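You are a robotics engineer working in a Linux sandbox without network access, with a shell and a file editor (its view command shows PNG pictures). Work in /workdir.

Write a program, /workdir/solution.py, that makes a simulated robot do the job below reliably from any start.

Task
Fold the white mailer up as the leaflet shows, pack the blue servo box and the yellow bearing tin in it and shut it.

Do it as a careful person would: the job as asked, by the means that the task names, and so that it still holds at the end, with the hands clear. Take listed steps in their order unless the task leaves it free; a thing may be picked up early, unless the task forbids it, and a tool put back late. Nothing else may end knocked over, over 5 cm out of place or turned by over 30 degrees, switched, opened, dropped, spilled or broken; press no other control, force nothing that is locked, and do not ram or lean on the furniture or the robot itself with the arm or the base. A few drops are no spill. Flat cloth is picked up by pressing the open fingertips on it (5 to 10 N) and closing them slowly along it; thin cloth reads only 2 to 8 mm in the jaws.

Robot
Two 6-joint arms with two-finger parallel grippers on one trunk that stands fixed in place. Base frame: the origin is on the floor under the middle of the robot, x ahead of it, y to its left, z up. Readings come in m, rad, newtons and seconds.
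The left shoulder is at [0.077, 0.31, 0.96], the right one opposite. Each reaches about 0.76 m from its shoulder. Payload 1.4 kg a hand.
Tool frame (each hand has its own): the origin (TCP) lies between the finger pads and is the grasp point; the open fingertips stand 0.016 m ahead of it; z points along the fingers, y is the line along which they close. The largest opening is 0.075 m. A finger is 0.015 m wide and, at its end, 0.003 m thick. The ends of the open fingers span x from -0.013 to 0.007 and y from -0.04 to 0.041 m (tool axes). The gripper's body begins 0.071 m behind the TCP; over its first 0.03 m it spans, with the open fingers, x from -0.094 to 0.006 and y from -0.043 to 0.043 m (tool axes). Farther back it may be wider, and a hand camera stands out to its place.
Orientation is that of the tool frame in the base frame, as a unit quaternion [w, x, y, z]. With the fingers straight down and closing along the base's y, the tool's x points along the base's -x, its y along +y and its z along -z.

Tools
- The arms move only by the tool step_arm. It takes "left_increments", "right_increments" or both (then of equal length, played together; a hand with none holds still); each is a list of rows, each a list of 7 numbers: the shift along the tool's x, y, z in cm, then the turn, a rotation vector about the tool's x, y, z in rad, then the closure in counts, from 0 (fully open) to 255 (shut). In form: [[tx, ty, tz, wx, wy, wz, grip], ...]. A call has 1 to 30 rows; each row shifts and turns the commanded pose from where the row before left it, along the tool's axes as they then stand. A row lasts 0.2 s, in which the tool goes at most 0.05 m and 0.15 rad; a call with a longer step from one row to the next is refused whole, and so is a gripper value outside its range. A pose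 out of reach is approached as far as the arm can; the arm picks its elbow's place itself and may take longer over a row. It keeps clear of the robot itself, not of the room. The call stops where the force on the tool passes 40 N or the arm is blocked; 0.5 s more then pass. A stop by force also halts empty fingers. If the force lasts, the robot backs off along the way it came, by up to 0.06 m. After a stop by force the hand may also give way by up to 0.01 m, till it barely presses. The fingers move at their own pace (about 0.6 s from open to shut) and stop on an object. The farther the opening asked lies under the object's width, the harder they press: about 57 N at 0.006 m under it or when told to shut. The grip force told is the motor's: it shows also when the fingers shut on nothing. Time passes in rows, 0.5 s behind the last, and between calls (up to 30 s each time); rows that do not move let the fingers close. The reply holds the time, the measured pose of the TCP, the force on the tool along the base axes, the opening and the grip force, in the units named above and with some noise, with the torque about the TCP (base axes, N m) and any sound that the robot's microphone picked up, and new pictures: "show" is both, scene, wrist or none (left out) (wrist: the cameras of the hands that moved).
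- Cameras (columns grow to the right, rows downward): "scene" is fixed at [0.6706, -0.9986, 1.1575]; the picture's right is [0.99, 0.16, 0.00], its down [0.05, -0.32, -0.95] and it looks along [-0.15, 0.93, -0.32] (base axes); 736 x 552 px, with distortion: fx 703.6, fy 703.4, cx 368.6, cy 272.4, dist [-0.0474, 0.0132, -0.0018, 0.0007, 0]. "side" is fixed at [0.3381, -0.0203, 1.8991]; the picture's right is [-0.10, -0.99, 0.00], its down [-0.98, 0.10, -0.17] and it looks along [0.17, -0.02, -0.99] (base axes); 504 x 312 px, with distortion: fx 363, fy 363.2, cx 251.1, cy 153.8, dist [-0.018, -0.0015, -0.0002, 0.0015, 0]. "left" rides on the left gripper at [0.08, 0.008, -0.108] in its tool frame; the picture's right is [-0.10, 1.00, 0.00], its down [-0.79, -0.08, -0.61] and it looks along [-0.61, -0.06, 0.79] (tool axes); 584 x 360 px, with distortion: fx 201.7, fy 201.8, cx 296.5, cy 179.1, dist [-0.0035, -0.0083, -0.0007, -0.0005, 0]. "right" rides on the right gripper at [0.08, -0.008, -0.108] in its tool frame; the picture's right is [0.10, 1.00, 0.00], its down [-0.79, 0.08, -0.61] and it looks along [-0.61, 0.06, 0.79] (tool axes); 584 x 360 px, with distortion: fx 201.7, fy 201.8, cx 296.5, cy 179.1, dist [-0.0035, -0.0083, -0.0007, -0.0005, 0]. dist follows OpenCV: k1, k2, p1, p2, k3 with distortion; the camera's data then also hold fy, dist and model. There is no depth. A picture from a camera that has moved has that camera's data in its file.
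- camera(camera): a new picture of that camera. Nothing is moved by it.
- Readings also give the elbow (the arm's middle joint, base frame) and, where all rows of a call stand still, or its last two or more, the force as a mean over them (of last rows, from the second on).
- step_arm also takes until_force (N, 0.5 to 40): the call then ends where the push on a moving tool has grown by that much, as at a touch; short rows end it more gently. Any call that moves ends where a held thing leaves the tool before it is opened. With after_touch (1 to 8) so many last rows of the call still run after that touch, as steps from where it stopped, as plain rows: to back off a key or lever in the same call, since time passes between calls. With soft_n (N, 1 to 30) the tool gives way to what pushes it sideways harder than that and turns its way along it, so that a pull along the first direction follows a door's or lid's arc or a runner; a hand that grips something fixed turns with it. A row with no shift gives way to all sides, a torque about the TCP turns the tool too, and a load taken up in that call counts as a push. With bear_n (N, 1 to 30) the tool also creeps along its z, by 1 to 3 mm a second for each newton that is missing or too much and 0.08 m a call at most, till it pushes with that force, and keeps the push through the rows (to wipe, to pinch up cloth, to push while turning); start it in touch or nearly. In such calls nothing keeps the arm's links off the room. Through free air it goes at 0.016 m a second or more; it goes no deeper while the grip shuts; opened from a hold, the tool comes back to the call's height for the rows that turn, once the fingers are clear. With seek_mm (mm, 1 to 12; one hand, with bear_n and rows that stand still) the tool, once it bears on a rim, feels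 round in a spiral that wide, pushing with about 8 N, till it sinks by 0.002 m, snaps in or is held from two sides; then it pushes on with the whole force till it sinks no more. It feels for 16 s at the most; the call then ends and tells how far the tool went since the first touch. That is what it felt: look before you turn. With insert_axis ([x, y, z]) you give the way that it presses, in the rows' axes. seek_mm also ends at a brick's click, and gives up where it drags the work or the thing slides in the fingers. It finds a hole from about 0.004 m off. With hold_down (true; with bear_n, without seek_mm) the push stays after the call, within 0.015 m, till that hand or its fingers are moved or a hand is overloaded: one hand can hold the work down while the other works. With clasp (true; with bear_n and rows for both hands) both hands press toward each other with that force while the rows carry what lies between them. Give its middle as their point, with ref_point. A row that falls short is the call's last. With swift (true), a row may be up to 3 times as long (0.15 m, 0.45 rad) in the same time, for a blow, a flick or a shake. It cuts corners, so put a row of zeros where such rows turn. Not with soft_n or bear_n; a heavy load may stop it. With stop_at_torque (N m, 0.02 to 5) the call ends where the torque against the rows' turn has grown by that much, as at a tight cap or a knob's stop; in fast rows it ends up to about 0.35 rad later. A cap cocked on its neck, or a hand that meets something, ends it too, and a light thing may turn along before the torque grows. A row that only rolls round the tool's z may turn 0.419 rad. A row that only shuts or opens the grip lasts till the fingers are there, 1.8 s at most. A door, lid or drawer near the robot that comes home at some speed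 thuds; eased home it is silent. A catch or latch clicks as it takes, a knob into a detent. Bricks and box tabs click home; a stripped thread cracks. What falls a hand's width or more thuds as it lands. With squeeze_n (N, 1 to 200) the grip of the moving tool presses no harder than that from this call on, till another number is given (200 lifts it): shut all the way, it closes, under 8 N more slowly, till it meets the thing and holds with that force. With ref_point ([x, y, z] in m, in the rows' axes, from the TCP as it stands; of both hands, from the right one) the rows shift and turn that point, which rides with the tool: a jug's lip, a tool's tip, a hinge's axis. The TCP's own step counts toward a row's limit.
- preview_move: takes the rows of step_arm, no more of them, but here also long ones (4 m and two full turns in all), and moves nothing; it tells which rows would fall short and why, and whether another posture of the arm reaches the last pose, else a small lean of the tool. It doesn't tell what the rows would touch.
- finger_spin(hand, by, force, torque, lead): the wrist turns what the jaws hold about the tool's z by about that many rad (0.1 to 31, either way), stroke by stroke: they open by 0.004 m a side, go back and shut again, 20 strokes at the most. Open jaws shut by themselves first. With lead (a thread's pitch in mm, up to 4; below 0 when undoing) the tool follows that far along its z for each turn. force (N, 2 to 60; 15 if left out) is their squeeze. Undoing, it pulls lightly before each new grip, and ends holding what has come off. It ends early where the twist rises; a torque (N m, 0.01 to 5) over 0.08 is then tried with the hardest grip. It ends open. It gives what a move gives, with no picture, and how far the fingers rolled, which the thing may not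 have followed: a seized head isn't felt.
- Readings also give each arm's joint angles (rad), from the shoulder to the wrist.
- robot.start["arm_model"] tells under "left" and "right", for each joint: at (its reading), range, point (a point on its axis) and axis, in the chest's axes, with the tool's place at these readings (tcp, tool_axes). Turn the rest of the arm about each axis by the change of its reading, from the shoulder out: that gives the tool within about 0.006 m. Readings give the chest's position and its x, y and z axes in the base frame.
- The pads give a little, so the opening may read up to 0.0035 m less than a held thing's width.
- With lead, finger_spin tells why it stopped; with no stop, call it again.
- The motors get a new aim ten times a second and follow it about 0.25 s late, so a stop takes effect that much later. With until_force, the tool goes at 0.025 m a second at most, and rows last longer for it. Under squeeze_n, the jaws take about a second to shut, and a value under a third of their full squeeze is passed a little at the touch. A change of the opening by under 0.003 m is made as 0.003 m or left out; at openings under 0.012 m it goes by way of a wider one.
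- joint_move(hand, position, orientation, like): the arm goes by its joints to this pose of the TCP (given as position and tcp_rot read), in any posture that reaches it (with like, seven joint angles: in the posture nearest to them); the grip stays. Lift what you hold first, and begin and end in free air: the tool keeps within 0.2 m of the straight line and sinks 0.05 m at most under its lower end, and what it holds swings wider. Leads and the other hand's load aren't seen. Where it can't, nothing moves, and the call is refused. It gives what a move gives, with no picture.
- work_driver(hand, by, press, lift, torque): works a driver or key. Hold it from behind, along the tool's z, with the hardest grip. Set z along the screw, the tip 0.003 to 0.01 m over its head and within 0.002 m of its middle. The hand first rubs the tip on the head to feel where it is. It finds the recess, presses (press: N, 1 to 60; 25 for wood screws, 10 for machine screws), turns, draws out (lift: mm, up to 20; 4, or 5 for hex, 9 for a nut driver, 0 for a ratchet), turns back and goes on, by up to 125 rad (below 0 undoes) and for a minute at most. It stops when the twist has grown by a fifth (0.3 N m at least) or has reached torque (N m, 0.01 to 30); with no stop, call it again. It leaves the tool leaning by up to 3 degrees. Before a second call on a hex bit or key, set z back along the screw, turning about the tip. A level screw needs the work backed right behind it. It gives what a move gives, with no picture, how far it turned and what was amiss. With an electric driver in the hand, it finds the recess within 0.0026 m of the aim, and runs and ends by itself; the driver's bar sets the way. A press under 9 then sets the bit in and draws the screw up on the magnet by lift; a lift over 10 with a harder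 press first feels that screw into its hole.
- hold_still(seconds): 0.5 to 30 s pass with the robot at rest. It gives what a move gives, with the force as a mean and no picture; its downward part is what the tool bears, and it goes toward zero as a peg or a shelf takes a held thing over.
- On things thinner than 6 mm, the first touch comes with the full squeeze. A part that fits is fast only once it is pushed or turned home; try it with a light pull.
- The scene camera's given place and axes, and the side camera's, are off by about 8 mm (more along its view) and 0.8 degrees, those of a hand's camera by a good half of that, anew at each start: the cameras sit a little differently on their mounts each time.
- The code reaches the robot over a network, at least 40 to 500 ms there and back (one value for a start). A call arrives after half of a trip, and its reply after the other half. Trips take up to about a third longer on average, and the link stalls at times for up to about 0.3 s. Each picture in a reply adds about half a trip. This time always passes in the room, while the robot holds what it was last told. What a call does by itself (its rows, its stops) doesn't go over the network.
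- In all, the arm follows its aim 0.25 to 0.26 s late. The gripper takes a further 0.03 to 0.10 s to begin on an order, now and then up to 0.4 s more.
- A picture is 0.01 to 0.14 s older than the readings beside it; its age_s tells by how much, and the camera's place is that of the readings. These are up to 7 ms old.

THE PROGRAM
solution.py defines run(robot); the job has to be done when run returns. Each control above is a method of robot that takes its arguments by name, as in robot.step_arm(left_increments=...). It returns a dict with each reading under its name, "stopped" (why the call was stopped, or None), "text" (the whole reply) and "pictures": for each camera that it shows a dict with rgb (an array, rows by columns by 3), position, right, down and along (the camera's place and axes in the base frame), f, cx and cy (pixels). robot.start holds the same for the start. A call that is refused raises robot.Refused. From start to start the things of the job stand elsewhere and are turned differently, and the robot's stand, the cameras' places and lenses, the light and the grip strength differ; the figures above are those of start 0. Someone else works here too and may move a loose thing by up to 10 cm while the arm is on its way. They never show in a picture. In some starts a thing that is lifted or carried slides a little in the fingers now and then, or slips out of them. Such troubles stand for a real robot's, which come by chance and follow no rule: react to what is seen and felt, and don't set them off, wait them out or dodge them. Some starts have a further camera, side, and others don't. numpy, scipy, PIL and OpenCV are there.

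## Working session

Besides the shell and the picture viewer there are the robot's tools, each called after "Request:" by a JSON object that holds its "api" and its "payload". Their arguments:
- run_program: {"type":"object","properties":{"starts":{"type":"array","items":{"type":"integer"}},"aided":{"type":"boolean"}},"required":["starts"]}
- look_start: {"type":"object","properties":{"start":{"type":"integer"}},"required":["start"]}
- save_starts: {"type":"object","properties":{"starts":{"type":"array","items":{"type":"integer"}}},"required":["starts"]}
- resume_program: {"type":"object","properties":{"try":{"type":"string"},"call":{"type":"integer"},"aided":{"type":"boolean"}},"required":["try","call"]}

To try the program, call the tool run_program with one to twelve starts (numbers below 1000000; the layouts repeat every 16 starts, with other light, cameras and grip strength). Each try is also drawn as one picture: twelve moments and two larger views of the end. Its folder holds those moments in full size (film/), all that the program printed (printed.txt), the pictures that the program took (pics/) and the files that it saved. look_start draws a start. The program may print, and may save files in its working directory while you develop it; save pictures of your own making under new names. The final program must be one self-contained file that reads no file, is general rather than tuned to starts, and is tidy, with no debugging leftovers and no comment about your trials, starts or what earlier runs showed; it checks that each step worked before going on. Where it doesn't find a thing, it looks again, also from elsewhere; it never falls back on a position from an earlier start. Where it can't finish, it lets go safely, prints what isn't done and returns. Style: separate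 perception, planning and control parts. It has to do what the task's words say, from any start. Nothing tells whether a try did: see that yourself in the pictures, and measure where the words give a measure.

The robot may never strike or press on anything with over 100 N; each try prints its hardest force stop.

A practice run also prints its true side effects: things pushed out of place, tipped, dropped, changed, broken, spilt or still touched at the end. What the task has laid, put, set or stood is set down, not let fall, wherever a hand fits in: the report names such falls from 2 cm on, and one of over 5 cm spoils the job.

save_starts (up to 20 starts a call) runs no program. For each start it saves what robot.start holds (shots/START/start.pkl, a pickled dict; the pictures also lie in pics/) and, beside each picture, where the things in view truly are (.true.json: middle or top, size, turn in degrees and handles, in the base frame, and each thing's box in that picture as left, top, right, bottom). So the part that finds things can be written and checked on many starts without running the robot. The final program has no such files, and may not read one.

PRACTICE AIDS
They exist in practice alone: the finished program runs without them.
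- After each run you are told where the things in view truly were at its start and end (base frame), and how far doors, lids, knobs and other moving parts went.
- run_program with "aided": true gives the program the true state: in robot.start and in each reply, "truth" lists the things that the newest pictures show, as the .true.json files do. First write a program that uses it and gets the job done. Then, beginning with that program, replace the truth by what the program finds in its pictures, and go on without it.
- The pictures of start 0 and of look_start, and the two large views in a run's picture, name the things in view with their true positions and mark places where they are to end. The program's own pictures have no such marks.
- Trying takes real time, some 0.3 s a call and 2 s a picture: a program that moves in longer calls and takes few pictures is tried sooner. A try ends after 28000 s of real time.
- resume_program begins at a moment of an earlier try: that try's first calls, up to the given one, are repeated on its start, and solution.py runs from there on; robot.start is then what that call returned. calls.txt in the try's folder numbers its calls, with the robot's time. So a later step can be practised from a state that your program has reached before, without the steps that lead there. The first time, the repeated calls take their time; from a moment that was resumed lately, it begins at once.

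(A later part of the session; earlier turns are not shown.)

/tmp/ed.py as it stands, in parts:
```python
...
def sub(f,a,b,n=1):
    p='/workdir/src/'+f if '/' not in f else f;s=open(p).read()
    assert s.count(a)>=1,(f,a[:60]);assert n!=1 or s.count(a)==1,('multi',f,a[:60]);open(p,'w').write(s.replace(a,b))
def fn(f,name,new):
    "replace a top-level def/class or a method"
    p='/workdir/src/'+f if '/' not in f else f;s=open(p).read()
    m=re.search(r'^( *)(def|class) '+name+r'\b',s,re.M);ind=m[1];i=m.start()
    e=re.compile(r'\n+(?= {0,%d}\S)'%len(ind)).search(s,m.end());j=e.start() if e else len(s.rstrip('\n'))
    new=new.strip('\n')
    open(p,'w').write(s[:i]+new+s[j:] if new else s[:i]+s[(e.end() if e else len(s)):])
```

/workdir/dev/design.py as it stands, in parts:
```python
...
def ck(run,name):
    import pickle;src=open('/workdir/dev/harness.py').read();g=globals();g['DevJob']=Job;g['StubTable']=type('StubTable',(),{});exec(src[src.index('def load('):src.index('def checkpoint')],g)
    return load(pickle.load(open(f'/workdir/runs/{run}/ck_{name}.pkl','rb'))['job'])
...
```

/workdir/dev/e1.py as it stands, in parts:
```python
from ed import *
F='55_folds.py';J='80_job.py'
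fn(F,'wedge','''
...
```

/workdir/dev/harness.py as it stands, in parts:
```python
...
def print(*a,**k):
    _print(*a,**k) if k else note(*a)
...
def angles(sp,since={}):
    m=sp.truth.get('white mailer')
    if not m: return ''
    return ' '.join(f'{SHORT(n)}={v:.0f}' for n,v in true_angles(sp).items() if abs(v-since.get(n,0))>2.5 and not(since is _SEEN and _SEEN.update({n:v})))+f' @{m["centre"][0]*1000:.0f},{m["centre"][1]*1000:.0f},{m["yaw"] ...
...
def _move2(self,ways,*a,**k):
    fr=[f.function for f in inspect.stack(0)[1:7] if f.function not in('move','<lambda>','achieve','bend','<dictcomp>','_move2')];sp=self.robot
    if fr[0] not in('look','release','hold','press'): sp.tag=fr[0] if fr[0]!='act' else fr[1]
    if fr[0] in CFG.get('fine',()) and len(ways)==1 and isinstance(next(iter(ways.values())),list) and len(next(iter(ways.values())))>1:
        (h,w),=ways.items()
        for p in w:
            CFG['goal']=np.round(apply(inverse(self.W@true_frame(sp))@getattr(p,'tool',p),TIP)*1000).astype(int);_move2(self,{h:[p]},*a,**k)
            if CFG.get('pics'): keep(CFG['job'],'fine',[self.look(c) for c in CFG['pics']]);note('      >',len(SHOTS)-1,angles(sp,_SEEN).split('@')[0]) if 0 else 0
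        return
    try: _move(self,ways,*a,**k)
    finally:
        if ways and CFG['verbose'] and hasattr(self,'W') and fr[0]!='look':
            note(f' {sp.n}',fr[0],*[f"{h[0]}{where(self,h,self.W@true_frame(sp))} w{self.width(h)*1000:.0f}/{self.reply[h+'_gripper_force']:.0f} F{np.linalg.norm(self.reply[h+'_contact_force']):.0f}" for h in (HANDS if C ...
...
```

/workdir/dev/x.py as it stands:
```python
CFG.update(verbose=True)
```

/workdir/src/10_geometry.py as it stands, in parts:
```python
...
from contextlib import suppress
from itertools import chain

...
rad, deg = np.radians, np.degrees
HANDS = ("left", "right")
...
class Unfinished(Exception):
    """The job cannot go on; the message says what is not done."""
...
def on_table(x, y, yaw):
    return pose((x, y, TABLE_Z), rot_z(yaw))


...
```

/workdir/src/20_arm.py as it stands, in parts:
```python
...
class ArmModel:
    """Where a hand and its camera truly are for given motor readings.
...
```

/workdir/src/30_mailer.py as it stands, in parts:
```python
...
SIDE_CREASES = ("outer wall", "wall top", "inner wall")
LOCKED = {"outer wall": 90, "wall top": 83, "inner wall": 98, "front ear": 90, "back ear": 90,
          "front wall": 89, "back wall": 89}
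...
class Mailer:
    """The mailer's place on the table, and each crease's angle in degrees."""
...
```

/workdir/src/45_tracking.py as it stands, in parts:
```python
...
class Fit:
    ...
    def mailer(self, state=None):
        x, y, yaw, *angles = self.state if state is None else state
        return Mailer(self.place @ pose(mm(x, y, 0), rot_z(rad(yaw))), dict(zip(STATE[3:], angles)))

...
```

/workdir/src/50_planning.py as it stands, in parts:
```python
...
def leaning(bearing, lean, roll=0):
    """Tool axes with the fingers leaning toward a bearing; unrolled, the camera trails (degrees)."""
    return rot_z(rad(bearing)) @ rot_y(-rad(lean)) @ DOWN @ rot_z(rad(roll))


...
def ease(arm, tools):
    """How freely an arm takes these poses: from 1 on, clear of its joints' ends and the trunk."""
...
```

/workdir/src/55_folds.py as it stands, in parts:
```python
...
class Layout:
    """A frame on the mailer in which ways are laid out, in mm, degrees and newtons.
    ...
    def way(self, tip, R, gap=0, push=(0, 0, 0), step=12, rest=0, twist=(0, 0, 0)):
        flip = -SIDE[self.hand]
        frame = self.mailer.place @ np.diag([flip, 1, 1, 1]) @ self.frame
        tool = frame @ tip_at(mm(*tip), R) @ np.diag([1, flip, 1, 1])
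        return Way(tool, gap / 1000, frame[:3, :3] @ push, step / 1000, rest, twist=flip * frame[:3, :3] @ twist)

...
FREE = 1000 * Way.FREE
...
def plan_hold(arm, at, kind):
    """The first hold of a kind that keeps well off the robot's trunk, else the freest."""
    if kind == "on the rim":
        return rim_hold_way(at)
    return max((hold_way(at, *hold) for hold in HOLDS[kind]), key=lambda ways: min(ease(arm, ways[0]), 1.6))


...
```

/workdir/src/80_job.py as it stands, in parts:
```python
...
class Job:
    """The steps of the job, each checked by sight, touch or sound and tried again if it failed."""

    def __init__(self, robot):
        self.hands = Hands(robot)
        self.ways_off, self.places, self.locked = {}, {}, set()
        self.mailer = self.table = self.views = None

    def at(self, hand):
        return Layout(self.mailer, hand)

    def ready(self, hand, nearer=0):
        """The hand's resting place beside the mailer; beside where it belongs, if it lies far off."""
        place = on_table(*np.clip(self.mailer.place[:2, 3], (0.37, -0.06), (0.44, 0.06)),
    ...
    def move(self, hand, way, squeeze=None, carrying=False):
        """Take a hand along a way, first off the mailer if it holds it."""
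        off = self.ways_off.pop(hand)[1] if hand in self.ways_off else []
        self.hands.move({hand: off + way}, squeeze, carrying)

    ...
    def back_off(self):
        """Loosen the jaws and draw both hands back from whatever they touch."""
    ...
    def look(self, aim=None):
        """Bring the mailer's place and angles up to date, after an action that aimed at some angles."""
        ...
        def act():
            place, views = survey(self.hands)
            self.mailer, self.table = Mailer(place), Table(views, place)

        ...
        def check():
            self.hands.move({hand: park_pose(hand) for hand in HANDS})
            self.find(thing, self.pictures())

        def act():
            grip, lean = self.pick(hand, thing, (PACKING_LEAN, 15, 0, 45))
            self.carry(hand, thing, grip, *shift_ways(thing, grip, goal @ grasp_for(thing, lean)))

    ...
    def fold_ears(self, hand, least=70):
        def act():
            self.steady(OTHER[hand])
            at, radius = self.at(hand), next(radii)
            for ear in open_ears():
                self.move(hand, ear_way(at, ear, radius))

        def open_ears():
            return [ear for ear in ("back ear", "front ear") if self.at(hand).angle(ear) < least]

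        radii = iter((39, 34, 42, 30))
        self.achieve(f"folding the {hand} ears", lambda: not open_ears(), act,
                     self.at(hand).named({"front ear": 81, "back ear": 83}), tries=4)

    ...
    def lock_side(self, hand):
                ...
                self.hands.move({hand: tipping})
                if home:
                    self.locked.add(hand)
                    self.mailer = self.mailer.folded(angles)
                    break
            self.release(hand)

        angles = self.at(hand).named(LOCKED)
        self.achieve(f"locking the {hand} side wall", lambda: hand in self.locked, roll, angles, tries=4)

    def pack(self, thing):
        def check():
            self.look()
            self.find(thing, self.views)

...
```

Request:
{"api": "run_program", "payload": {"starts": [51,53,41,42,43,44], "aided": true}}

```text
start 51: the program ran to its end; ended at 1245 s after 353 calls; force stops 0; side effects: none; picture: runs/133_start51/film.png
truly, at the start (base frame, m): white mailer middle [0.394, -0.128, 0.741], turned 23.0 degrees; blue servo box middle [0.42, 0.22, 0.75], turned -29.0 degrees; white mailer inside top [0.393, -0.125, 0.743], turned 23.0 degrees; yellow bearing tin middle [0.482, -0.361, 0.748], turned 75.0 degrees; white mailer tuck flap middle [0.295, 0.102, 0.741], turned to -0.0 degrees (shut 90.0, open 0.0); white mailer left front ear middle [0.318, -0.254, 0.741], turned to -0.0 degrees (shut 90.0, open 0.0); white mailer right lid wing middle [0.427, 0.072, 0.741], turned to 0.0 degrees (shut 90.0, open 0.0); white mailer left inner wall middle [0.217, -0.205, 0.741], turned to -0.0 degrees (shut 90.0, open 0.0); white mailer lid middle [0.327, 0.028, 0.741], turned to -0.0 degrees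 (shut 90.0, open 0.0); white mailer left wall top middle [0.247, -0.192, 0.741], turned to -0.0 degrees (shut 90.0, open 0.0)
truly, at the end (base frame, m): white mailer left wall top middle [0.383, 0.087, 0.8], turned to 92.9 degrees (shut 90.0, open 0.0); white mailer right wall top middle [0.383, -0.104, 0.801], turned to 85.6 degrees (shut 90.0, open 0.0); white mailer left outer wall middle [0.383, 0.09, 0.771], turned to 89.5 degrees (shut 90.0, open 0.0); white mailer right outer wall middle [0.383, -0.107, 0.771], turned to 89.5 degrees (shut 90.0, open 0.0); white mailer left inner wall middle [0.383, 0.083, 0.771], turned to 86.4 degrees (shut 90.0, open 0.0); white mailer right inner wall middle [0.383, -0.1, 0.772], turned to 93.7 degrees (shut 90.0, open 0.0); white mailer left lid wing middle [0.384, 0.073, 0.777], turned to 103.3 degrees (shut 90.0, open 0.0); white mailer lid middle [0.384, -0.009, 0.798], turned to 91.3 degrees (shut 90.0, open 0.0); white mailer front wall middle [0.326, -0.008, 0.771], turned to 89.3 degrees (shut 90.0, open 0.0); white mailer back wall middle [0.439, -0.009, 0.771], turned to 91.1 degrees (shut 90.0, open 0.0); mailer leaflet middle [0.796, -0.168, 0.873], turned -90.0 degrees
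truly, parts that move: white mailer tuck flap turns from 90 (shut) to 0 (open) degrees: -0 at the start, -0 to 115.8 on the way, 88.3 at the end; white mailer left front ear turns from 90 (shut) to 0 (open) degrees: -0 at the start, -20.3 to 93.6 on the way, 89.5 at the end; white mailer right lid wing turns from 90 (shut) to 0 (open) degrees: 0 at the start, -1.3 to 172 on the way, 103 at the end; white mailer left inner wall turns from 90 (shut) to 0 (open) degrees: -0 at the start, -0.3 to 111.4 on the way, 86.4 at the end; white mailer lid turns from 90 (shut) to 0 (open) degrees: -0 at the start, -1.5 to 91.3 on the way, 91.3 at the end; white mailer left wall top turns from 90 (shut) to 0 (open) degrees: -0 at the start, -0.2 to 94.1 on the way, 92.9 at the end; white mailer left outer wall turns from 90 (shut) to 0 (open) degrees: -0 at the start, -0.1 to 90.4 on the way, 89.5 at the end; white mailer front wall turns from 90 (shut) to 0 (open) degrees: 0 at the start, -0.1 to 142.2 on the way, 89.3 at the end

start 53: the program ran to its end; ended at 1152 s after 337 calls; force stops 0; side effects: none; picture: runs/133_start53/film.png
truly, at the start (base frame, m): white mailer middle [0.458, -0.053, 0.741], turned -25.0 degrees; blue servo box middle [0.44, 0.354, 0.75], turned 57.0 degrees; white mailer inside top [0.46, -0.05, 0.743], turned -25.0 degrees; yellow bearing tin middle [0.436, -0.272, 0.748], turned -144.0 degrees; white mailer left back ear middle [0.385, 0.074, 0.741], turned to 0.0 degrees (shut 90.0, open 0.0); white mailer front wall middle [0.422, -0.131, 0.741], turned to 0.0 degrees (shut 90.0, open 0.0); white mailer left inner wall middle [0.283, 0.028, 0.741], turned to 0.0 degrees (shut 90.0, open 0.0); white mailer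 left wall top middle [0.312, 0.014, 0.741], turned to 0.0 degrees (shut 90.0, open 0.0); white mailer left front ear middle [0.314, -0.08, 0.741], turned to -0.0 degrees (shut 90.0, open 0.0); white mailer left lid wing middle [0.431, 0.148, 0.741], turned to 0.0 degrees (shut 90.0, open 0.0); white mailer left outer wall middle [0.342, 0.0, 0.741], turned to -0.0 degrees (shut 90.0, open 0.0); white mailer right front ear middle [0.531, -0.181, 0.741], turned to -0.0 degrees (shut 90.0, open 0.0); white mailer back wall middle [0.494, 0.025, 0.741], turned to -0.0 degrees (shut 90.0, open 0.0); white mailer lid middle [0.529, 0.101, 0.741], turned to -0.0 degrees (shut 90.0, open 0.0); white mailer right outer wall middle [0.574, -0.107, 0.741], turned to -0.0 degrees (shut 90.0, open 0.0); white mailer tuck flap middle [0.563, 0.175, 0.741], turned to -0.0 degrees (shut 90.0, open 0.0)
truly, at the end (base frame, m): white mailer middle [0.414, -0.006, 0.741], turned -91.0 degrees; white mailer right wall top middle [0.412, -0.101, 0.801], turned to 85.8 degrees (shut 90.0, open 0.0); white mailer left wall top middle [0.415, 0.089, 0.8], turned to 92.9 degrees (shut 90.0, open 0.0); white mailer right outer wall middle [0.412, -0.104, 0.771], turned to 89.5 degrees (shut 90.0, open 0.0); white mailer left outer wall middle [0.415, 0.093, 0.771], turned to 89.5 degrees (shut 90.0, open 0.0); white mailer right inner wall middle [0.412, -0.097, 0.772], turned to 93.5 degrees (shut 90.0, open 0.0); white mailer left inner wall middle [0.415, 0.085, 0.771], turned to 86.4 degrees (shut 90.0, open 0.0); white mailer left lid wing middle [0.415, 0.076, 0.777], turned to 103.3 degrees (shut 90.0, open 0.0); white mailer lid middle [0.414, -0.006, 0.798], turned to 91.4 degrees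 (shut 90.0, open 0.0); white mailer front wall middle [0.357, -0.005, 0.771], turned to 89.4 degrees (shut 90.0, open 0.0); white mailer back wall middle [0.47, -0.007, 0.771], turned to 91.0 degrees (shut 90.0, open 0.0)
truly, parts that move: white mailer left back ear turns from 90 (shut) to 0 (open) degrees: 0 at the start, -21.9 to 92 on the way, 89.5 at the end; white mailer front wall turns from 90 (shut) to 0 (open) degrees: 0 at the start, -1.2 to 141.5 on the way, 89.4 at the end; white mailer left inner wall turns from 90 (shut) to 0 (open) degrees: 0 at the start, 0 to 111.1 on the way, 86.4 at the end; white mailer left wall top turns from 90 (shut) to 0 (open) degrees: 0 at the start, -0.3 to 94.1 on the way, 92.9 at the end; white mailer left front ear turns from 90 (shut) to 0 (open) degrees: -0 at the start, -18.2 to 91 on the way, 89.5 at the end; white mailer left lid wing turns from 90 (shut) to 0 (open) degrees: 0 at the start, 0 to 172 on the way, 103.3 at the end; white mailer left outer wall turns from 90 (shut) to 0 (open) degrees: -0 at the start, -0.1 to 90.4 on the way, 89.5 at the end; white mailer right front ear turns from 90 (shut) to 0 (open) degrees: -0 at the start, -18.2 to 97.3 on the way, 89.5 at the end

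start 41: the program ran to its end; ended at 1221 s after 352 calls; force stops 0; side effects: none; picture: runs/133_start41/film.png
truly, at the start (base frame, m): white mailer middle [0.394, -0.123, 0.741], turned -55.0 degrees; blue servo box middle [0.507, 0.205, 0.75], turned 125.0 degrees; white mailer inside top [0.398, -0.121, 0.743], turned -55.0 degrees; yellow bearing tin middle [0.493, -0.389, 0.748], turned -43.0 degrees; white mailer right front ear middle [0.394, -0.27, 0.741], turned to -0.0 degrees (shut 90.0, open 0.0); white mailer front wall middle [0.324, -0.173, 0.741], turned to 0.0 degrees (shut 90.0, open 0.0); white mailer right inner wall middle [0.505, -0.282, 0.741], turned to 0.0 degrees (shut 90.0, open 0.0); white mailer right wall top middle [0.487, -0.255, 0.741], turned to 0.0 degrees (shut 90.0, open 0.0)
truly, at the end (base frame, m): white mailer right wall top middle [0.394, -0.098, 0.801], turned to 89.5 degrees (shut 90.0, open 0.0); white mailer left wall top middle [0.389, 0.093, 0.8], turned to 92.9 degrees (shut 90.0, open 0.0); white mailer right outer wall middle [0.394, -0.101, 0.771], turned to 89.5 degrees (shut 90.0, open 0.0); white mailer left outer wall middle [0.389, 0.096, 0.771], turned to 89.5 degrees (shut 90.0, open 0.0); white mailer right inner wall middle [0.394, -0.094, 0.772], turned to 89.8 degrees (shut 90.0, open 0.0); white mailer left inner wall middle [0.389, 0.089, 0.771], turned to 86.4 degrees (shut 90.0, open 0.0); white mailer right lid wing middle [0.394, -0.084, 0.777], turned to 103.1 degrees (shut 90.0, open 0.0); white mailer left lid wing middle [0.389, 0.08, 0.777], turned to 103.3 degrees (shut 90.0, open 0.0); white mailer lid middle [0.392, -0.002, 0.798], turned to 91.2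 degrees (shut 90.0, open 0.0); white mailer front wall middle [0.334, -0.004, 0.771], turned to 89.2 degrees (shut 90.0, open 0.0); white mailer back wall middle [0.447, -0.001, 0.771], turned to 91.2 degrees (shut 90.0, open 0.0); mailer leaflet middle [0.814, -0.127, 0.873], turned -93.0 degrees
truly, parts that move: white mailer right front ear turns from 90 (shut) to 0 (open) degrees: -0 at the start, -16.9 to 97.1 on the way, 89.5 at the end; white mailer front wall turns from 90 (shut) to 0 (open) degrees: 0 at the start, 0 to 140.5 on the way, 89.2 at the end; white mailer right inner wall turns from 90 (shut) to 0 (open) degrees: 0 at the start, -0.1 to 110.6 on the way, 89.8 at the end; white mailer right wall top turns from 90 (shut) to 0 (open) degrees: 0 at the start, 0 to 99.2 on the way, 89.5 at the end; white mailer right outer wall turns from 90 (shut) to 0 (open) degrees: -0 at the start, -0.1 to 91.2 on the way, 89.5 at the end; white mailer left front ear turns from 90 (shut) to 0 (open) degrees: -0 at the start, -16.9 to 94.2 on the way, 89.5 at the end; white mailer right back ear turns from 90 (shut) to 0 (open) degrees: 0 at the start, -23.5 to 97.1 on the way, 89.5 at the end; white mailer left inner wall turns from 90 (shut) to 0 (open) degrees: 0 at the start, -0.3 to 106.2 on the way, 86.4 at the end

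start 42: the program ran to its end; ended at 1310 s after 378 calls; force stops 0; side effects: none; picture: runs/133_start42/film.png
truly, at the start (base frame, m): white mailer middle [0.431, -0.095, 0.741], turned -58.0 degrees; blue servo box middle [0.555, 0.224, 0.75], turned 175.0 degrees; white mailer inside top [0.434, -0.093, 0.743], turned -58.0 degrees; yellow bearing tin middle [0.467, -0.39, 0.748], turned -28.0 degrees; white mailer right front ear middle [0.421, -0.241, 0.741], turned to -0.0 degrees (shut 90.0, open 0.0); white mailer front wall middle [0.358, -0.14, 0.741], turned to 0.0 degrees (shut 90.0, open 0.0); white mailer right outer wall middle [0.498, -0.204, 0.741], turned to -0.0 degrees (shut 90.0, open 0.0); white mailer right wall top middle [0.515, -0.232, 0.741], turned to 0.0 degrees (shut 90.0, open 0.0); white mailer left front ear middle [0.296, -0.037, 0.741], turned to -0.0 degrees (shut 90.0, open 0.0); white mailer right inner wall middle [0.532, -0.259, 0.741], turned to 0.0 degrees (shut 90.0, open 0.0); white mailer left outer wall middle [0.364, 0.014, 0.741], turned to -0.0 degrees (shut 90.0, open 0.0); white mailer right back ear middle [0.566, -0.153, 0.741], turned to 0.0 degrees (shut 90.0, open 0.0); white mailer back wall middle [0.504, -0.05, 0.741], turned to -0.0 degrees (shut 90.0, open 0.0); white mailer left wall top middle [0.347, 0.042, 0.741], turned to 0.0 degrees (shut 90.0, open 0.0); white mailer left inner wall middle [0.33, 0.07, 0.741], turned to 0.0 degrees (shut 90.0, open 0.0); white mailer left back ear middle [0.44, 0.052, 0.741], turned to 0.0 degrees (shut 90.0, open 0.0)
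truly, at the end (base frame, m): white mailer middle [0.403, 0.005, 0.741], turned -87.0 degrees; white mailer right wall top middle [0.408, -0.09, 0.801], turned to 86.2 degrees (shut 90.0, open 0.0); white mailer left wall top middle [0.397, 0.1, 0.801], turned to 78.3 degrees (shut 90.0, open 0.0); white mailer right outer wall middle [0.408, -0.093, 0.771], turned to 89.5 degrees (shut 90.0, open 0.0); white mailer left outer wall middle [0.397, 0.104, 0.771], turned to 89.6 degrees (shut 90.0, open 0.0); white mailer right inner wall middle [0.408, -0.086, 0.772], turned to 93.1 degrees (shut 90.0, open 0.0); white mailer left inner wall middle [0.398, 0.097, 0.773], turned to 100.9 degrees (shut 90.0, open 0.0); white mailer lid middle [0.403, 0.005, 0.798], turned to 91.4 degrees (shut 90.0, open 0.0); white mailer front wall middle [0.346, 0.002, 0.771], turned to 89.3 degrees (shut 90.0, open 0.0)
truly, parts that move: white mailer right front ear turns from 90 (shut) to 0 (open) degrees: -0 at the start, -13.9 to 95.2 on the way, 89.5 at the end; white mailer front wall turns from 90 (shut) to 0 (open) degrees: 0 at the start, -0.1 to 139.3 on the way, 89.3 at the end; white mailer right outer wall turns from 90 (shut) to 0 (open) degrees: -0 at the start, -0.1 to 90.7 on the way, 89.5 at the end; white mailer right wall top turns from 90 (shut) to 0 (open) degrees: 0 at the start, 0 to 99.3 on the way, 86.2 at the end; white mailer left front ear turns from 90 (shut) to 0 (open) degrees: -0 at the start, -13.9 to 92 on the way, 89.5 at the end; white mailer right inner wall turns from 90 (shut) to 0 (open) degrees: 0 at the start, 0 to 106.8 on the way, 93.1 at the end; white mailer left outer wall turns from 90 (shut) to 0 (open) degrees: -0 at the start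, -0.2 to 90.4 on the way, 89.6 at the end; white mailer right back ear turns from 90 (shut) to 0 (open) degrees: 0 at the start, -21.4 to 96.4 on the way, 89.5 at the end

start 43: the program ran to its end; ended at 1261 s after 365 calls; force stops 1, the hardest at 40 N; side effects: none; picture: runs/133_start43/film.png
truly, at the start (base frame, m): white mailer middle [0.434, -0.181, 0.741], turned -91.0 degrees; blue servo box middle [0.511, 0.228, 0.75], turned -123.0 degrees; white mailer inside top [0.438, -0.181, 0.743], turned -91.0 degrees; yellow bearing tin middle [0.492, -0.456, 0.748], turned 34.0 degrees; white mailer right inner wall middle [0.431, -0.374, 0.741], turned to 0.0 degrees (shut 90.0, open 0.0); white mailer right front ear middle [0.347, -0.3, 0.741], turned to -0.0 degrees (shut 90.0, open 0.0); white mailer right wall top middle [0.432, -0.342, 0.741], turned to 0.0 degrees (shut 90.0, open 0.0); white mailer right outer wall middle [0.432, -0.309, 0.741], turned to -0.0 degrees (shut 90.0, open 0.0)
truly, at the end (base frame, m): white mailer middle [0.423, -0.014, 0.741], turned -87.0 degrees; white mailer right wall top middle [0.428, -0.109, 0.801], turned to 86.3 degrees (shut 90.0, open 0.0); white mailer left wall top middle [0.418, 0.081, 0.8], turned to 92.7 degrees (shut 90.0, open 0.0); white mailer left outer wall middle [0.418, 0.085, 0.771], turned to 89.5 degrees (shut 90.0, open 0.0); white mailer right outer wall middle [0.428, -0.112, 0.771], turned to 89.5 degrees (shut 90.0, open 0.0); white mailer right inner wall middle [0.428, -0.105, 0.772], turned to 93.0 degrees (shut 90.0, open 0.0); white mailer left inner wall middle [0.419, 0.078, 0.771], turned to 86.6 degrees (shut 90.0, open 0.0); white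 mailer right lid wing middle [0.428, -0.096, 0.777], turned to 103.1 degrees (shut 90.0, open 0.0); white mailer left lid wing middle [0.42, 0.068, 0.777], turned to 103.3 degrees (shut 90.0, open 0.0); white mailer lid middle [0.424, -0.014, 0.798], turned to 91.3 degrees (shut 90.0, open 0.0); white mailer front wall middle [0.366, -0.017, 0.771], turned to 89.3 degrees (shut 90.0, open 0.0); white mailer tuck flap middle [0.369, -0.016, 0.77], turned to 88.3 degrees (shut 90.0, open 0.0); mailer leaflet middle [0.823, -0.076, 0.873], turned -88.0 degrees
truly, parts that move: white mailer right inner wall turns from 90 (shut) to 0 (open) degrees: 0 at the start, 0 to 105.2 on the way, 93 at the end; white mailer right front ear turns from 90 (shut) to 0 (open) degrees: -0 at the start, -10.2 to 89.6 on the way, 89.5 at the end; white mailer right wall top turns from 90 (shut) to 0 (open) degrees: 0 at the start, -0.3 to 98.6 on the way, 86.3 at the end; white mailer right outer wall turns from 90 (shut) to 0 (open) degrees: -0 at the start, -0.1 to 90 on the way, 89.5 at the end; white mailer front wall turns from 90 (shut) to 0 (open) degrees: 0 at the start, 0 to 138.2 on the way, 89.3 at the end; white mailer right back ear turns from 90 (shut) to 0 (open) degrees: 0 at the start, -18.7 to 89.6 on the way, 89.5 at the end; white mailer back wall turns from 90 (shut) to 0 (open) degrees: -0 at the start, -0 to 145 on the way, 91.1 at the end; white mailer left front ear turns from 90 (shut) to 0 (open) degrees: -0 at the start, -10.2 to 98.2 on the way, 89.5 at the end

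start 44: the program ran to its end; ended at 1201 s after 333 calls; force stops 0; side effects: none; picture: runs/133_start44/film.png
truly, at the start (base frame, m): white mailer middle [0.427, 0.054, 0.741], turned -139.0 degrees; blue servo box middle [0.4, 0.32, 0.75], turned 137.0 degrees; white mailer inside top [0.43, 0.051, 0.743], turned -139.0 degrees; yellow bearing tin middle [0.501, -0.326, 0.748], turned 18.0 degrees; white mailer right wall top middle [0.306, -0.052, 0.741], turned to 0.0 degrees (shut 90.0, open 0.0); white mailer right inner wall middle [0.281, -0.073, 0.741], turned to 0.0 degrees (shut 90.0, open 0.0); white mailer right outer wall middle [0.331, -0.03, 0.741], turned to -0.0 degrees (shut 90.0, open 0.0); white mailer right back ear middle [0.392, -0.089, 0.741], turned to 0.0 degrees (shut 90.0, open 0.0); white mailer right front ear middle [0.281, 0.039, 0.741], turned to -0.0 degrees (shut 90.0, open 0.0); white mailer right lid wing middle [0.457, -0.147, 0.741], turned to 0.0 degrees (shut 90.0, open 0.0); white mailer back wall middle [0.484, -0.011, 0.741], turned to -0.0 degrees (shut 90.0, open 0.0); white mailer front wall middle [0.371, 0.118, 0.741], turned to 0.0 degrees (shut 90.0, open 0.0); white mailer lid middle [0.539, -0.075, 0.741], turned to -0.0 degrees (shut 90.0, open 0.0); white mailer tuck flap middle [0.592, -0.136, 0.741], turned to -0.0 degrees (shut 90.0, open 0.0); white mailer left back ear middle [0.573, 0.068, 0.741], turned to 0.0 degrees (shut 90.0, open 0.0); white mailer left outer wall middle [0.524, 0.137, 0.741], turned to -0.0 degrees (shut 90.0, open 0.0)
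truly, at the end (base frame, m): white mailer middle [0.394, -0.011, 0.741], turned -88.0 degrees; white mailer right wall top middle [0.398, -0.106, 0.801], turned to 88.7 degrees (shut 90.0, open 0.0); white mailer left wall top middle [0.39, 0.084, 0.8], turned to 92.8 degrees (shut 90.0, open 0.0); white mailer right outer wall middle [0.398, -0.109, 0.771], turned to 89.5 degrees (shut 90.0, open 0.0); white mailer left outer wall middle [0.39, 0.088, 0.771], turned to 89.5 degrees (shut 90.0, open 0.0); white mailer right inner wall middle [0.398, -0.102, 0.772], turned to 90.6 degrees (shut 90.0, open 0.0); white mailer right lid wing middle [0.398, -0.093, 0.777], turned to 103.0 degrees (shut 90.0, open 0.0); white mailer left inner wall middle [0.391, 0.081, 0.771], turned to 86.5 degrees (shut 90.0, open 0.0); white mailer left lid wing middle [0.392, 0.071, 0.777], turned to 103.2 degrees (shut 90.0, open 0.0); white mailer lid middle [0.395, -0.011, 0.798], turned to 91.4 degrees (shut 90.0, open 0.0); white mailer front wall middle [0.337, -0.013, 0.771], turned to 89.4 degrees (shut 90.0, open 0.0); white mailer tuck flap middle [0.34, -0.013, 0.77], turned to 88.1 degrees (shut 90.0, open 0.0); white mailer back wall middle [0.45, -0.008, 0.771], turned to 91.0 degrees (shut 90.0, open 0.0)
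truly, parts that move: white mailer right wall top turns from 90 (shut) to 0 (open) degrees: 0 at the start, 0 to 98.2 on the way, 88.7 at the end; white mailer right inner wall turns from 90 (shut) to 0 (open) degrees: 0 at the start, 0 to 103.9 on the way, 90.6 at the end; white mailer right outer wall turns from 90 (shut) to 0 (open) degrees: -0 at the start, -0.1 to 91.3 on the way, 89.5 at the end; white mailer right back ear turns from 90 (shut) to 0 (open) degrees: 0 at the start, -23.7 to 97.2 on the way, 89.5 at the end; white mailer right front ear turns from 90 (shut) to 0 (open) degrees: -0 at the start, -21.6 to 95.7 on the way, 89.5 at the end; white mailer right lid wing turns from 90 (shut) to 0 (open) degrees: 0 at the start, 0 to 172 on the way, 103 at the end; white mailer back wall turns from 90 (shut) to 0 (open) degrees: -0 at the start, -0 to 147 on the way, 91 at the end; white mailer front wall turns from 90 (shut) to 0 (open) degrees: 0 at the start, 0 to 142.3 on the way, 89.4 at the end
```

```bash
cd /workdir; for s in 51 53 41 42 43 44; do echo "--- $s $(grep -c LOOK runs/133_start$s/log.txt) looks"; grep -E "^(While|  #)" runs/133_start$s/log.txt | grep -v "heard: click, click" | cut -c1-100; grep -oE "[LR]WT=[0-9]+|== (left|right|pack|shut)" runs/133_start$s/log.txt | paste -sd' ' | sed -E 's/.*(LWT=9[0-9] .*== left)/\1/' | cut -c1-260; grep -E "ERR" runs/133_start$s/log.txt | sed -E 's/.*LOOK ([0-9]+).*ERR/\1/' | paste -sd'|' | cut -c1-200; done; dev/seg 133_start42 sides right 120; dev/seg 133_start42 pack END 120 | tail -12
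```

```text
--- 51 28 looks
LWT=4 LWT=1 LWT=5 RWT=22 RWT=37 RWT=37 RWT=61 RWT=48 RWT=45 LWT=38 LWT=48 LWT=48 LWT=45 LWT=89 LWT=69 LWT=80 == left RWT=98 RWT=73 RWT=83 RWT=86 == right == pack LWT=94 == shut LWT=93 RWT=86
167  place-4,-1,-1.0|261 LBE:94>81|352 TF:88>108 LLW:103>92 LIW:86>98
--- 53 26 looks
LWT=91 LWT=69 LWT=80 == left RWT=99 RWT=70 RWT=83 RWT=86 == right == pack LWT=94 == shut LWT=93 RWT=86
163 BW:132>84|336 TF:88>103 LLW:103>141 LIW:86>98
--- 41 26 looks
While moving the blue servo box aside: the blue servo box is not in the jaws.
  #338 stopped in row 7 (right hand): the held thing left the tool; the commanded pose is now the me
LWT=7 LWT=4 LWT=7 LWT=2 RWT=75 RWT=54 RWT=50 RWT=49 RWT=54 LWT=45 LWT=47 LWT=85 LWT=74 LWT=83 == left RWT=99 RWT=73 RWT=71 RWT=87 == right == pack LWT=94 == shut LWT=93 RWT=90
174 BW:131>86|351 TF:88>103 LIW:86>98
--- 42 31 looks
LWT=5 LWT=0 LWT=4 RWT=70 RWT=50 RWT=42 RWT=46 LWT=24 LWT=40 LWT=39 LWT=61 LWT=46 LWT=46 LWT=86 LWT=69 LWT=79 == left RWT=99 RWT=74 RWT=84 RWT=86 == right == pack == shut LWT=78 RWT=86
191 BW:133>86|244 RIW:20>32
--- 43 29 looks
While moving the blue servo box aside: the blue servo box is not in the jaws.
While folding the left ears: the left hand was held back.
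  #243 stopped in row 18 (right hand): the force on the tool passed its limit at 40 N 
While folding the left outer wall: stopped in row 18 (right hand): the force on the tool passed its 
LWT=94 LWT=70 LWT=81 == left RWT=99 RWT=75 RWT=84 RWT=86 == right == pack LWT=93 == shut LWT=93 RWT=86
153 BW:133>84|364 TF:88>102 LLW:103>139 LIW:87>98
--- 44 25 looks
  #314 stopped in row 19 (right hand): the held thing left the tool; the commanded pose is now the m
  #317 stopped in row 1 (right hand): the held thing left the tool; the commanded pose is now the me
LWT=97 LWT=76 LWT=86 == left RWT=98 RWT=76 RWT=86 == right == pack LWT=94 == shut LWT=93 RWT=89
229 LIW:17>30|332 LIW:86>98
## 133_start42
 282 grip_front_wall r[42 -58 31] w2/54 F17 FW=88 LBE=80 RFE=84 @416,8,-90
 284 roll l[-190 -31 140] w0/42 F4 BW=85 LOW=44
 287 roll l[-87 -22 14] w28/1 F3 LFE=89 LBE=89 LOW=89 LWT=86 LIW=75
 288 roll l[-94 -22 15] w9/34 F3 LWT=69 LIW=111
 289 release r[189 -26 140] w1/0 F2
 #290 heard: click, click
 290 roll l[-92 -23 13] w17/0 F1 BW=88 LWT=79 LIW=101 @411,14,-91
 291 roll l[-95 -25 13] w9/32 F2 ROW=44 @412,11,-91
 292 roll l[-92 -23 15] w17/0 F4 @410,12,-92
 293 release l[-186 -33 140] w2/0 F2
LOOK 298 [29] q0.27 @410,6,-93
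== left call 299 t=1060
 300 press l[-35 2 10] w0/42 F22 @410,12,-92
 303 roll r[87 -15 16] w28/1 F4 RFE=90 RBE=90 ROW=90 RWT=99 RIW=59
 304 roll r[95 -16 17] w9/37 F2 RWT=74 RIW=107
 305 release l[-191 -30 139] w0/41 F4
 #306 heard: click, click
 306 roll r[93 -15 15] w17/0 F3 RWT=84 RIW=96 @401,10,-90
 307 roll r[96 -15 15] w9/33 F2 @402,13,-91
 308 roll r[93 -13 14] w17/0 F4 RWT=86 @400,11,-90
 309 release r[187 -24 140] w5/0 F3
LOOK 314 [30] q0.28 @399,5,-91
 358 grip_wing l[-52 54 119] w8/9 F2 r[44 52 118] w8/26 F2 LLW=172 @398,10,-91
 359 release r[183 -38 140] w21/0 F1 RLW=103 @403,6,-87
LOOK 363 [39] q0.30 LLW=175 RLW=103 @403,2,-87
 365 fold_tuck r[21 41 150] w41/2 F8 TF=116 @402,5,-87
 366 fold_tuck r[21 41 150] w41/2 F5
 367 release l[-192 -28 140] w28/0 F5 LLW=107
 368 press l[-94 -24 69] w0/0 F23
 370 swing_lid r[20 -38 86] w58/1 F3 BW=91 L=70 TF=103 LLW=103 @403,5,-87
 371 release l[-193 -29 140] w0/0 F2
 372 close r[97 -52 133] w58/0 F3 L=91 TF=88
LOOK 377 [40] q0.39 L=92 TF=84 LLW=94 @402,-0,-87
== shut call 378 t=1310
```

View /workdir/runs/133_start42/film.png

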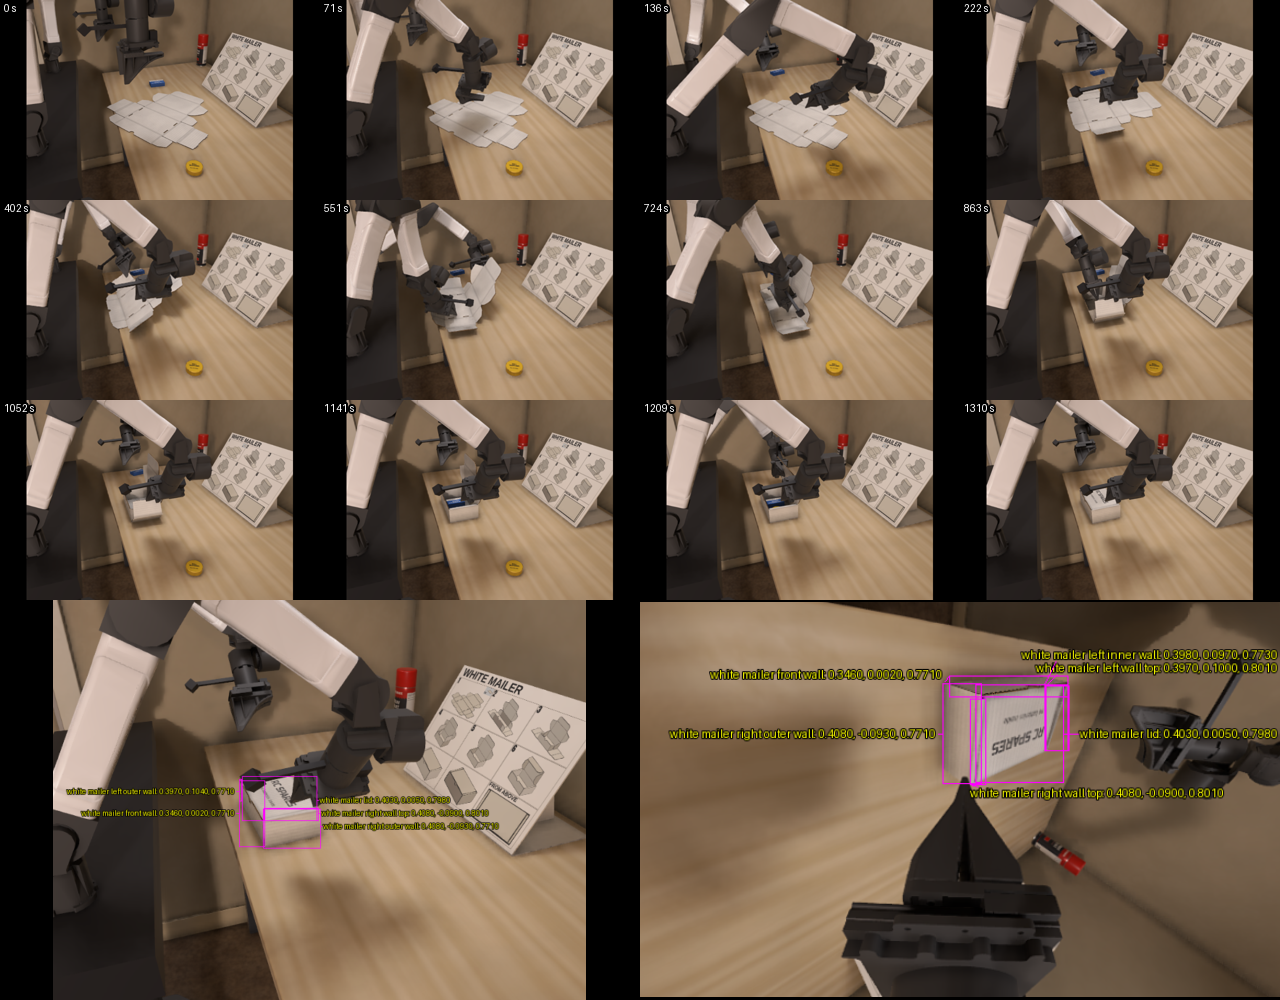

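```bash
cd /workdir; grep -B7 -A12 "#243" runs/133_start43/log.txt | cut -c1-130; grep -B4 -A8 "#314" runs/133_start44/log.txt | cut -c1-110;  grep -B2 -A6 "left ears" runs/133_start43/log.txt | cut -c1-110; grep -h -E "^ *[0-9]+ press" runs/13[23]*/log.txt | grep -oE "F[0-9]+" | sort | uniq -c | sort -k2.2n | awk '{printf "%s:%s ",$2,$1}'
```

```text
 231 gather r[193 -29 140] w0/39 F3  @428,-2,-90
LOOK 234 [23] q0.33 ROW=12 RWT=46 @420,-2,-90
 236 stand_up r[205 -24  70] w0/38 F6 RBE=89 ROW=46 @428,-2,-90
 237 gather r[191 -31 138] w0/39 F3 RBE=82 @428,-2,-90
LOOK 240 [24] q0.35 ROW=45 @421,0,-90
 241 release l[-192  -21  137] w0/38 F3  @428,-2,-90
 242 press r[33  5 10] w0/39 F21  @428,-2,-90
  #243 stopped in row 18 (right hand): the force on the tool passed its limit at 40 N 
 245 lift l[-192  -17    5] w0/38 F1 LOW=3 LWT=2 LIW=28 @427,-4,-91
While folding the left outer wall: stopped in row 18 (right hand): the force on the tool passed its limit at 40 N.
 246 back_off l[-247  -13   78] w0/38 F2 LIW=25 @427,-4,-90
 247 back_off r[ 70 -22 103] w0/0 F4  @427,-4,-90
 248 gather l[-194  -22  140] w0/38 F3 r[186 -26 140] w0/0 F4  @427,-4,-90
LOOK 252 [25] q0.39  @419,-4,-90
 253 press r[35  3 10] w0/0 F22  @427,-4,-90
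 255 lift l[-222  -21   86] w0/37 F2 LOW=36 @427,-4,-90
 256 gather l[-189  -26  139] w0/38 F3  @427,-4,-90
LOOK 259 [26] q0.27 LOW=37 @419,-4,-89
 261 crease l[-158  -38    6] w3/21 F14 LOW=-0 LWT=61 LIW=15 @427,-4,-90
 263 crease l[-164  -45  101] w35/0 F2 LOW=12 LWT=49 LIW=26 @427,-4,-90
 307 grip_wing l[-52  53 118] w7/29 F1 r[ 45  54 117] w8/18 F2 LLW=172 @390,-7,-91
 308 release r[185 -31 139] w24/0 F4 RLW=103 @392,-9,-89
 309 gather r[185 -34 138] w0/0 F2  @392,-9,-88
LOOK 312 [34] q0.23 LLW=173 RLW=104 @407,-7,-88
  #314 stopped in row 19 (right hand): the held thing left the tool; the commanded pose is now the measured on
  #317 stopped in row 1 (right hand): the held thing left the tool; the commanded pose is now the measured one
 320 fold_tuck r[ 25  42 153] w42/2 F6 TF=116 @392,-10,-88
 321 fold_tuck r[ 24  42 152] w42/1 F6  @392,-11,-88
 322 release l[-190  -25  140] w21/0 F4 L=4 LLW=107 @393,-11,-88
 323 press l[-92 -21  69] w0/0 F24 LLW=104 LWT=94 LIW=86 @393,-11,-88
 325 swing_lid r[ 21 -39  83] w58/0 F4 L=73 TF=101 @394,-11,-88
 326 release l[-192  -26  142] w0/0 F1  @394,-11,-88
 327 close r[100 -49 132] w58/0 F2 L=91 TF=88 @394,-11,-88
 175 act l[-169   -4   92] w0/39 F3 BW=75 LBE=86 @427,1,-93
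 176 act l[-132  -48   20] w0/39 F10 FW=96 LFE=24 @427,1,-93
While folding the left ears: the left hand was held back.
 177 back_off l[-176  -47  102] w0/39 F2 FW=80 LFE=8 @427,1,-93
 178 back_off r[ 78 -27 101] w0/11 F4  @427,1,-93
 179 gather l[-190  -23  137] w0/38 F3 r[192 -28 137] w0/11 F2  @427,1,-93
LOOK 183 [17] q0.36 BW=76 LFE=7 LBE=88 @419,1,-92
 184 press r[35  4 11] w0/10 F22  @427,1,-93
 186 act l[-121  -43  100] w0/39 F4 LFE=11 @435,-4,-95
F16:1 F26:2 F24:7 F17:8 F18:8 F19:10 F20:11 F21:13 F23:14 F22:23 
```

```bash
cd /workdir; dev/seg 133_start43 tip ears 110 gather | grep -v -E " (release|gather) " | tail -32; grep -h "^LOOK" runs/13[23]*/log.txt | grep -E "FW=(7|8|6)" | grep -oE "FW=[0-9]+" | paste -sd' '; for s in runs/132_start3[689] runs/132_start40 runs/133*; do grep -E " front_wall l" $s/log.txt | grep -oE "l\[.*@" | tr -d '@' | paste -sd' '; done
```

```text
LOOK 140 [13] q0.31 BW=56 LLW=14 T=0 @390,-9,-95
 142 press r[148 -24 7] w0/10 F20 ROW=-0 @397,-7,-95
 147 back_wall l[-169 110 114] w0/22 F6 BW=133 LBE=-7 RBE=-7
LOOK 153 [14] q0.30 BW=84 LBE=-7 RBE=-5 @389,-8,-95 ERR BW:133>84
 154 grip_lid l[-63 68 118] w2/50 F4 BW=83 L=4 LLW=3 @400,-9,-95
 155 slide l[-63 68 118] w2/50 F4 @421,-1,-90
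 156 settle l[-63 66 118] w2/50 F4 @422,-1,-90
LOOK 162 [15] q0.34 @414,-1,-90
 163 press r[37 16 10] w0/10 F24 @422,-1,-90
 166 front_wall l[-36 -89 106] w0/39 F2 FW=80 L=1 LFE=-6 RFE=-6 @427,1,-93
LOOK 170 [16] q0.27 FW=83 LFE=-6 RFE=-5 @419,1,-93
== walls call 171 t=543
 175 act l[-169 -4 92] w0/39 F3 BW=75 LBE=86 @427,1,-93
 176 act l[-132 -48 20] w0/39 F10 FW=96 LFE=24
While folding the left ears: the left hand was held back.
 177 back_off l[-176 -47 102] w0/39 F2 FW=80 LFE=8
 178 back_off r[78 -27 101] w0/11 F4
LOOK 183 [17] q0.36 BW=76 LFE=7 LBE=88 @419,1,-92
 184 press r[35 4 11] w0/10 F22 @427,1,-93
 186 act l[-121 -43 100] w0/39 F4 LFE=11 @435,-4,-95
LOOK 190 [18] q0.31 LFE=12 @427,-3,-95
 192 grip_lid l[-64 78 114] w2/50 F3 BW=77 L=5 LLW=3 @443,-7,-95
 193 slide l[-64 71 115] w2/50 F3 BW=82 L=2 @429,-2,-91
 194 settle l[-63 71 115] w2/50 F3 @427,-2,-90
LOOK 200 [19] q0.33 BW=83 @419,-2,-90
 201 press r[35 1 10] w0/10 F22 @427,-2,-90
 203 act l[-118 -23 101] w0/38 F3 FW=76 LFE=81
LOOK 207 [20] q0.29 FW=76 LFE=84 @419,-2,-90
 209 press l[-32 8 10] w0/38 F21
 213 act r[172 -11 92] w0/11 F4 BW=75 RBE=82
 215 act r[119 -34 105] w0/11 F2 RFE=82
LOOK 219 [21] q0.38 BW=77 RFE=83 RBE=83 @420,-2,-90
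FW=84 FW=7 FW=83 FW=81 FW=73 FW=83 FW=84 FW=77 FW=83 FW=75 FW=83 FW=76 FW=84 FW=78 FW=84 FW=75 FW=84 FW=76
l[-41 -84 108] w0/43 F3 FW=82 BW=83 LFE=-10 RFE=-10 
l[-41 -82 109] w0/39 F3 FW=82 BW=84 LFE=-13 RFE=-13 
l[-33 -90 109] w0/46 F3 FW=78 
l[-39 -86 110] w0/47 F2 FW=82 LFE=-11 RFE=-11 
l[-40 -88 109] w0/43 F3 FW=82 LFE=-12 RFE=-12 
l[-42 -88 111] w0/41 F3 FW=81 LFE=-10 RFE=-10 
l[-36 -89 106] w0/39 F2 FW=80 L=1 LFE=-6 RFE=-6 
l[-41 -86 110] w0/39 F3 FW=83 LFE=-18 RFE=-18 
l[-42 -82 108] w0/22 F2 FW=83 LFE=-15 RFE=-15 
l[-44 -87 110] w0/35 F3 FW=82 LFE=-11 RFE=-11 
```

```bash
cd /workdir/dev; cat > e_.py <<'E'
from ed import *
fn('55_folds.py','rim_hold_way','''
def rim_hold_way(at, x=-92, y=-20):
    """A finger lies on a side wall's top and presses the box to the table; and its way off."""
    def tip(out, z, push=0, **pace):
        return at.way((x - out, y, z), leaning(0, 62, -90), push=(push / 10, 0, -push), **pace)

    return ([tip(48, 105, step=FREE), tip(0, 78), tip(0, 66, 1, step=5), tip(0, 66, 19, rest=1)],
            [tip(0, 66, 1), tip(5, 78), tip(58, 105, step=25)])


def flatten_rim_way(at):
    """A finger presses on the inner edge of a locked wall's top, which seats the inner wall fully."""
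    return sum(rim_hold_way(at, -89, -28), [])
''')
sub('80_job.py','''        self.achieve(f"locking the {hand} side wall", lambda: hand in self.locked, roll, angles, tries=4)
''','''        self.achieve(f"locking the {hand} side wall", lambda: hand in self.locked, roll, angles)
        self.attempt(f"seating the {hand} inner wall", lambda: self.move(hand, flatten_rim_way(self.at(hand))))
        self.look()
''')
fn('80_job.py','achieve','''
    def attempt(self, goal, act):
        try:
            act()
        except Hindered as reason:
            print(f"While {goal}: {reason}.")
            self.back_off()

    def achieve(self, goal, done, act, aim=None, tries=6, check=None):
        """Act, and look what came of it, till a goal is reached."""
        for _ in range(tries):
            if done():
                return
            self.attempt(goal, act)
            check() if check else self.look(aim)
        if not done():
            raise Unfinished(goal)
''')
fn('80_job.py','bend','''
    def bend(self, crease, least, act, aim):
        self.achieve(f"folding the {crease}", lambda: self.mailer.angles[crease] >= least, act, aim)
''')
sub('80_job.py','iter((39, 34, 42, 30))','cycle((39, 34, 42, 30))')
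sub('10_geometry.py','import chain','import chain, cycle')
sub('/workdir/dev/harness.py',"'achieve','bend'","'achieve','attempt','bend'")
E
python3 e_.py; grep -n "tries=" -B1 ../src/80_job.py
```

```text
144-
145:    def achieve(self, goal, done, act, aim=None, tries=6, check=None):
--
187-        goal = parking(self.hands.arms[hand], thing, self.places[thing], self.mailer, self.table)
188:        self.achieve(f"moving the {thing.name} aside", lambda: gap(self.places[thing], goal)[0] < 0.03, act, tries=5,
--
244-
245:        self.achieve("sliding the mailer into reach", near, slide, tries=7)
--
258-        self.achieve(f"bending up the {hand} inner wall", lambda: self.at(hand).angle("inner wall") >= 16, act,
259:                     {f"{hand} inner wall": 23}, tries=6)
--
309-        self.achieve(f"folding the {hand} ears", lambda: not open_ears(), act,
310:                     self.at(hand).named({"front ear": 81, "back ear": 83}), tries=4)
--
343-            self.bend(f"{hand} outer wall", 20, lift, lifted)
344:        self.bend(f"{hand} wall top", 40, crease, named({"outer wall": 10, "wall top": 49}), tries=5)
--
396-        self.achieve(f"packing the {thing.name}", lambda: lies_inside(thing, self.places[thing], self.mailer), act,
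397:                     tries=5, check=check)
--
417-        self.achieve("folding the lid's wings", lambda: not flat() and self.holding("left") == "wing", act,
418:                     {"left lid wing": 172, "right lid wing": 103}, tries=4)
--
456-
457:        self.bend("lid", 85, close, {"lid": 90, "tuck flap": 88, "left lid wing": 103}, tries=6)
```

```bash
cd /workdir/dev; cat > e_.py <<'E'
from ed import *
import re
p='/workdir/src/80_job.py';s=open(p).read()
s=s.replace('aim=None, tries=6, check','aim=None, check').replace('range(tries)','range(self.TRIES)')
s=s.replace('act, tries=5,\n                     check=check)','act, check=check)').replace('act,\n                     tries=5, check=check)','act,\n                     check=check)')
s=re.sub(r', tries=\d','',s)
s=s.replace('''tried again if it failed."""

''','''tried again if it failed."""

    TRIES = 7

''')
open(p,'w').write(s)
sub('30_mailer.py','"wall top": 83, "inner wall": 98','"wall top": 88, "inner wall": 92')
E
python3 e_.py; grep -n "tries\|aside" -A1 ../src/80_job.py | cut -c1-140; cd ..; dev/mk dev/x.py; cd dev; cat > t.py <<'E'
from core import *
arms={h:ArmModel(h,np.eye(4)) for h in HANDS}
for x,y,yaw in ((.372,0,-90),(.38,.025,-98),(.38,-.025,-82),(.43,.025,-98),(.43,-.025,-82)):
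    m=Mailer(on_table(x,y,rad(yaw)),{'back wall':90});print([round(ease(arms[h],flatten_rim_way(Layout(m,h))),1) for h in HANDS])
E
python3 t.py
```

```text
171:        """Move the things aside and slide the blank between the hands."""
172-        for thing in THINGS:
--
190:        self.achieve(f"moving the {thing.name} aside", lambda: gap(self.places[thing], goal)[0] < 0.03, act, check=check)
191-
[np.float64(3.2), np.float64(3.2)]
[np.float64(4.5), np.float64(1.9)]
[np.float64(1.9), np.float64(4.5)]
[np.float64(4.0), np.float64(3.9)]
[np.float64(3.9), np.float64(4.0)]
```

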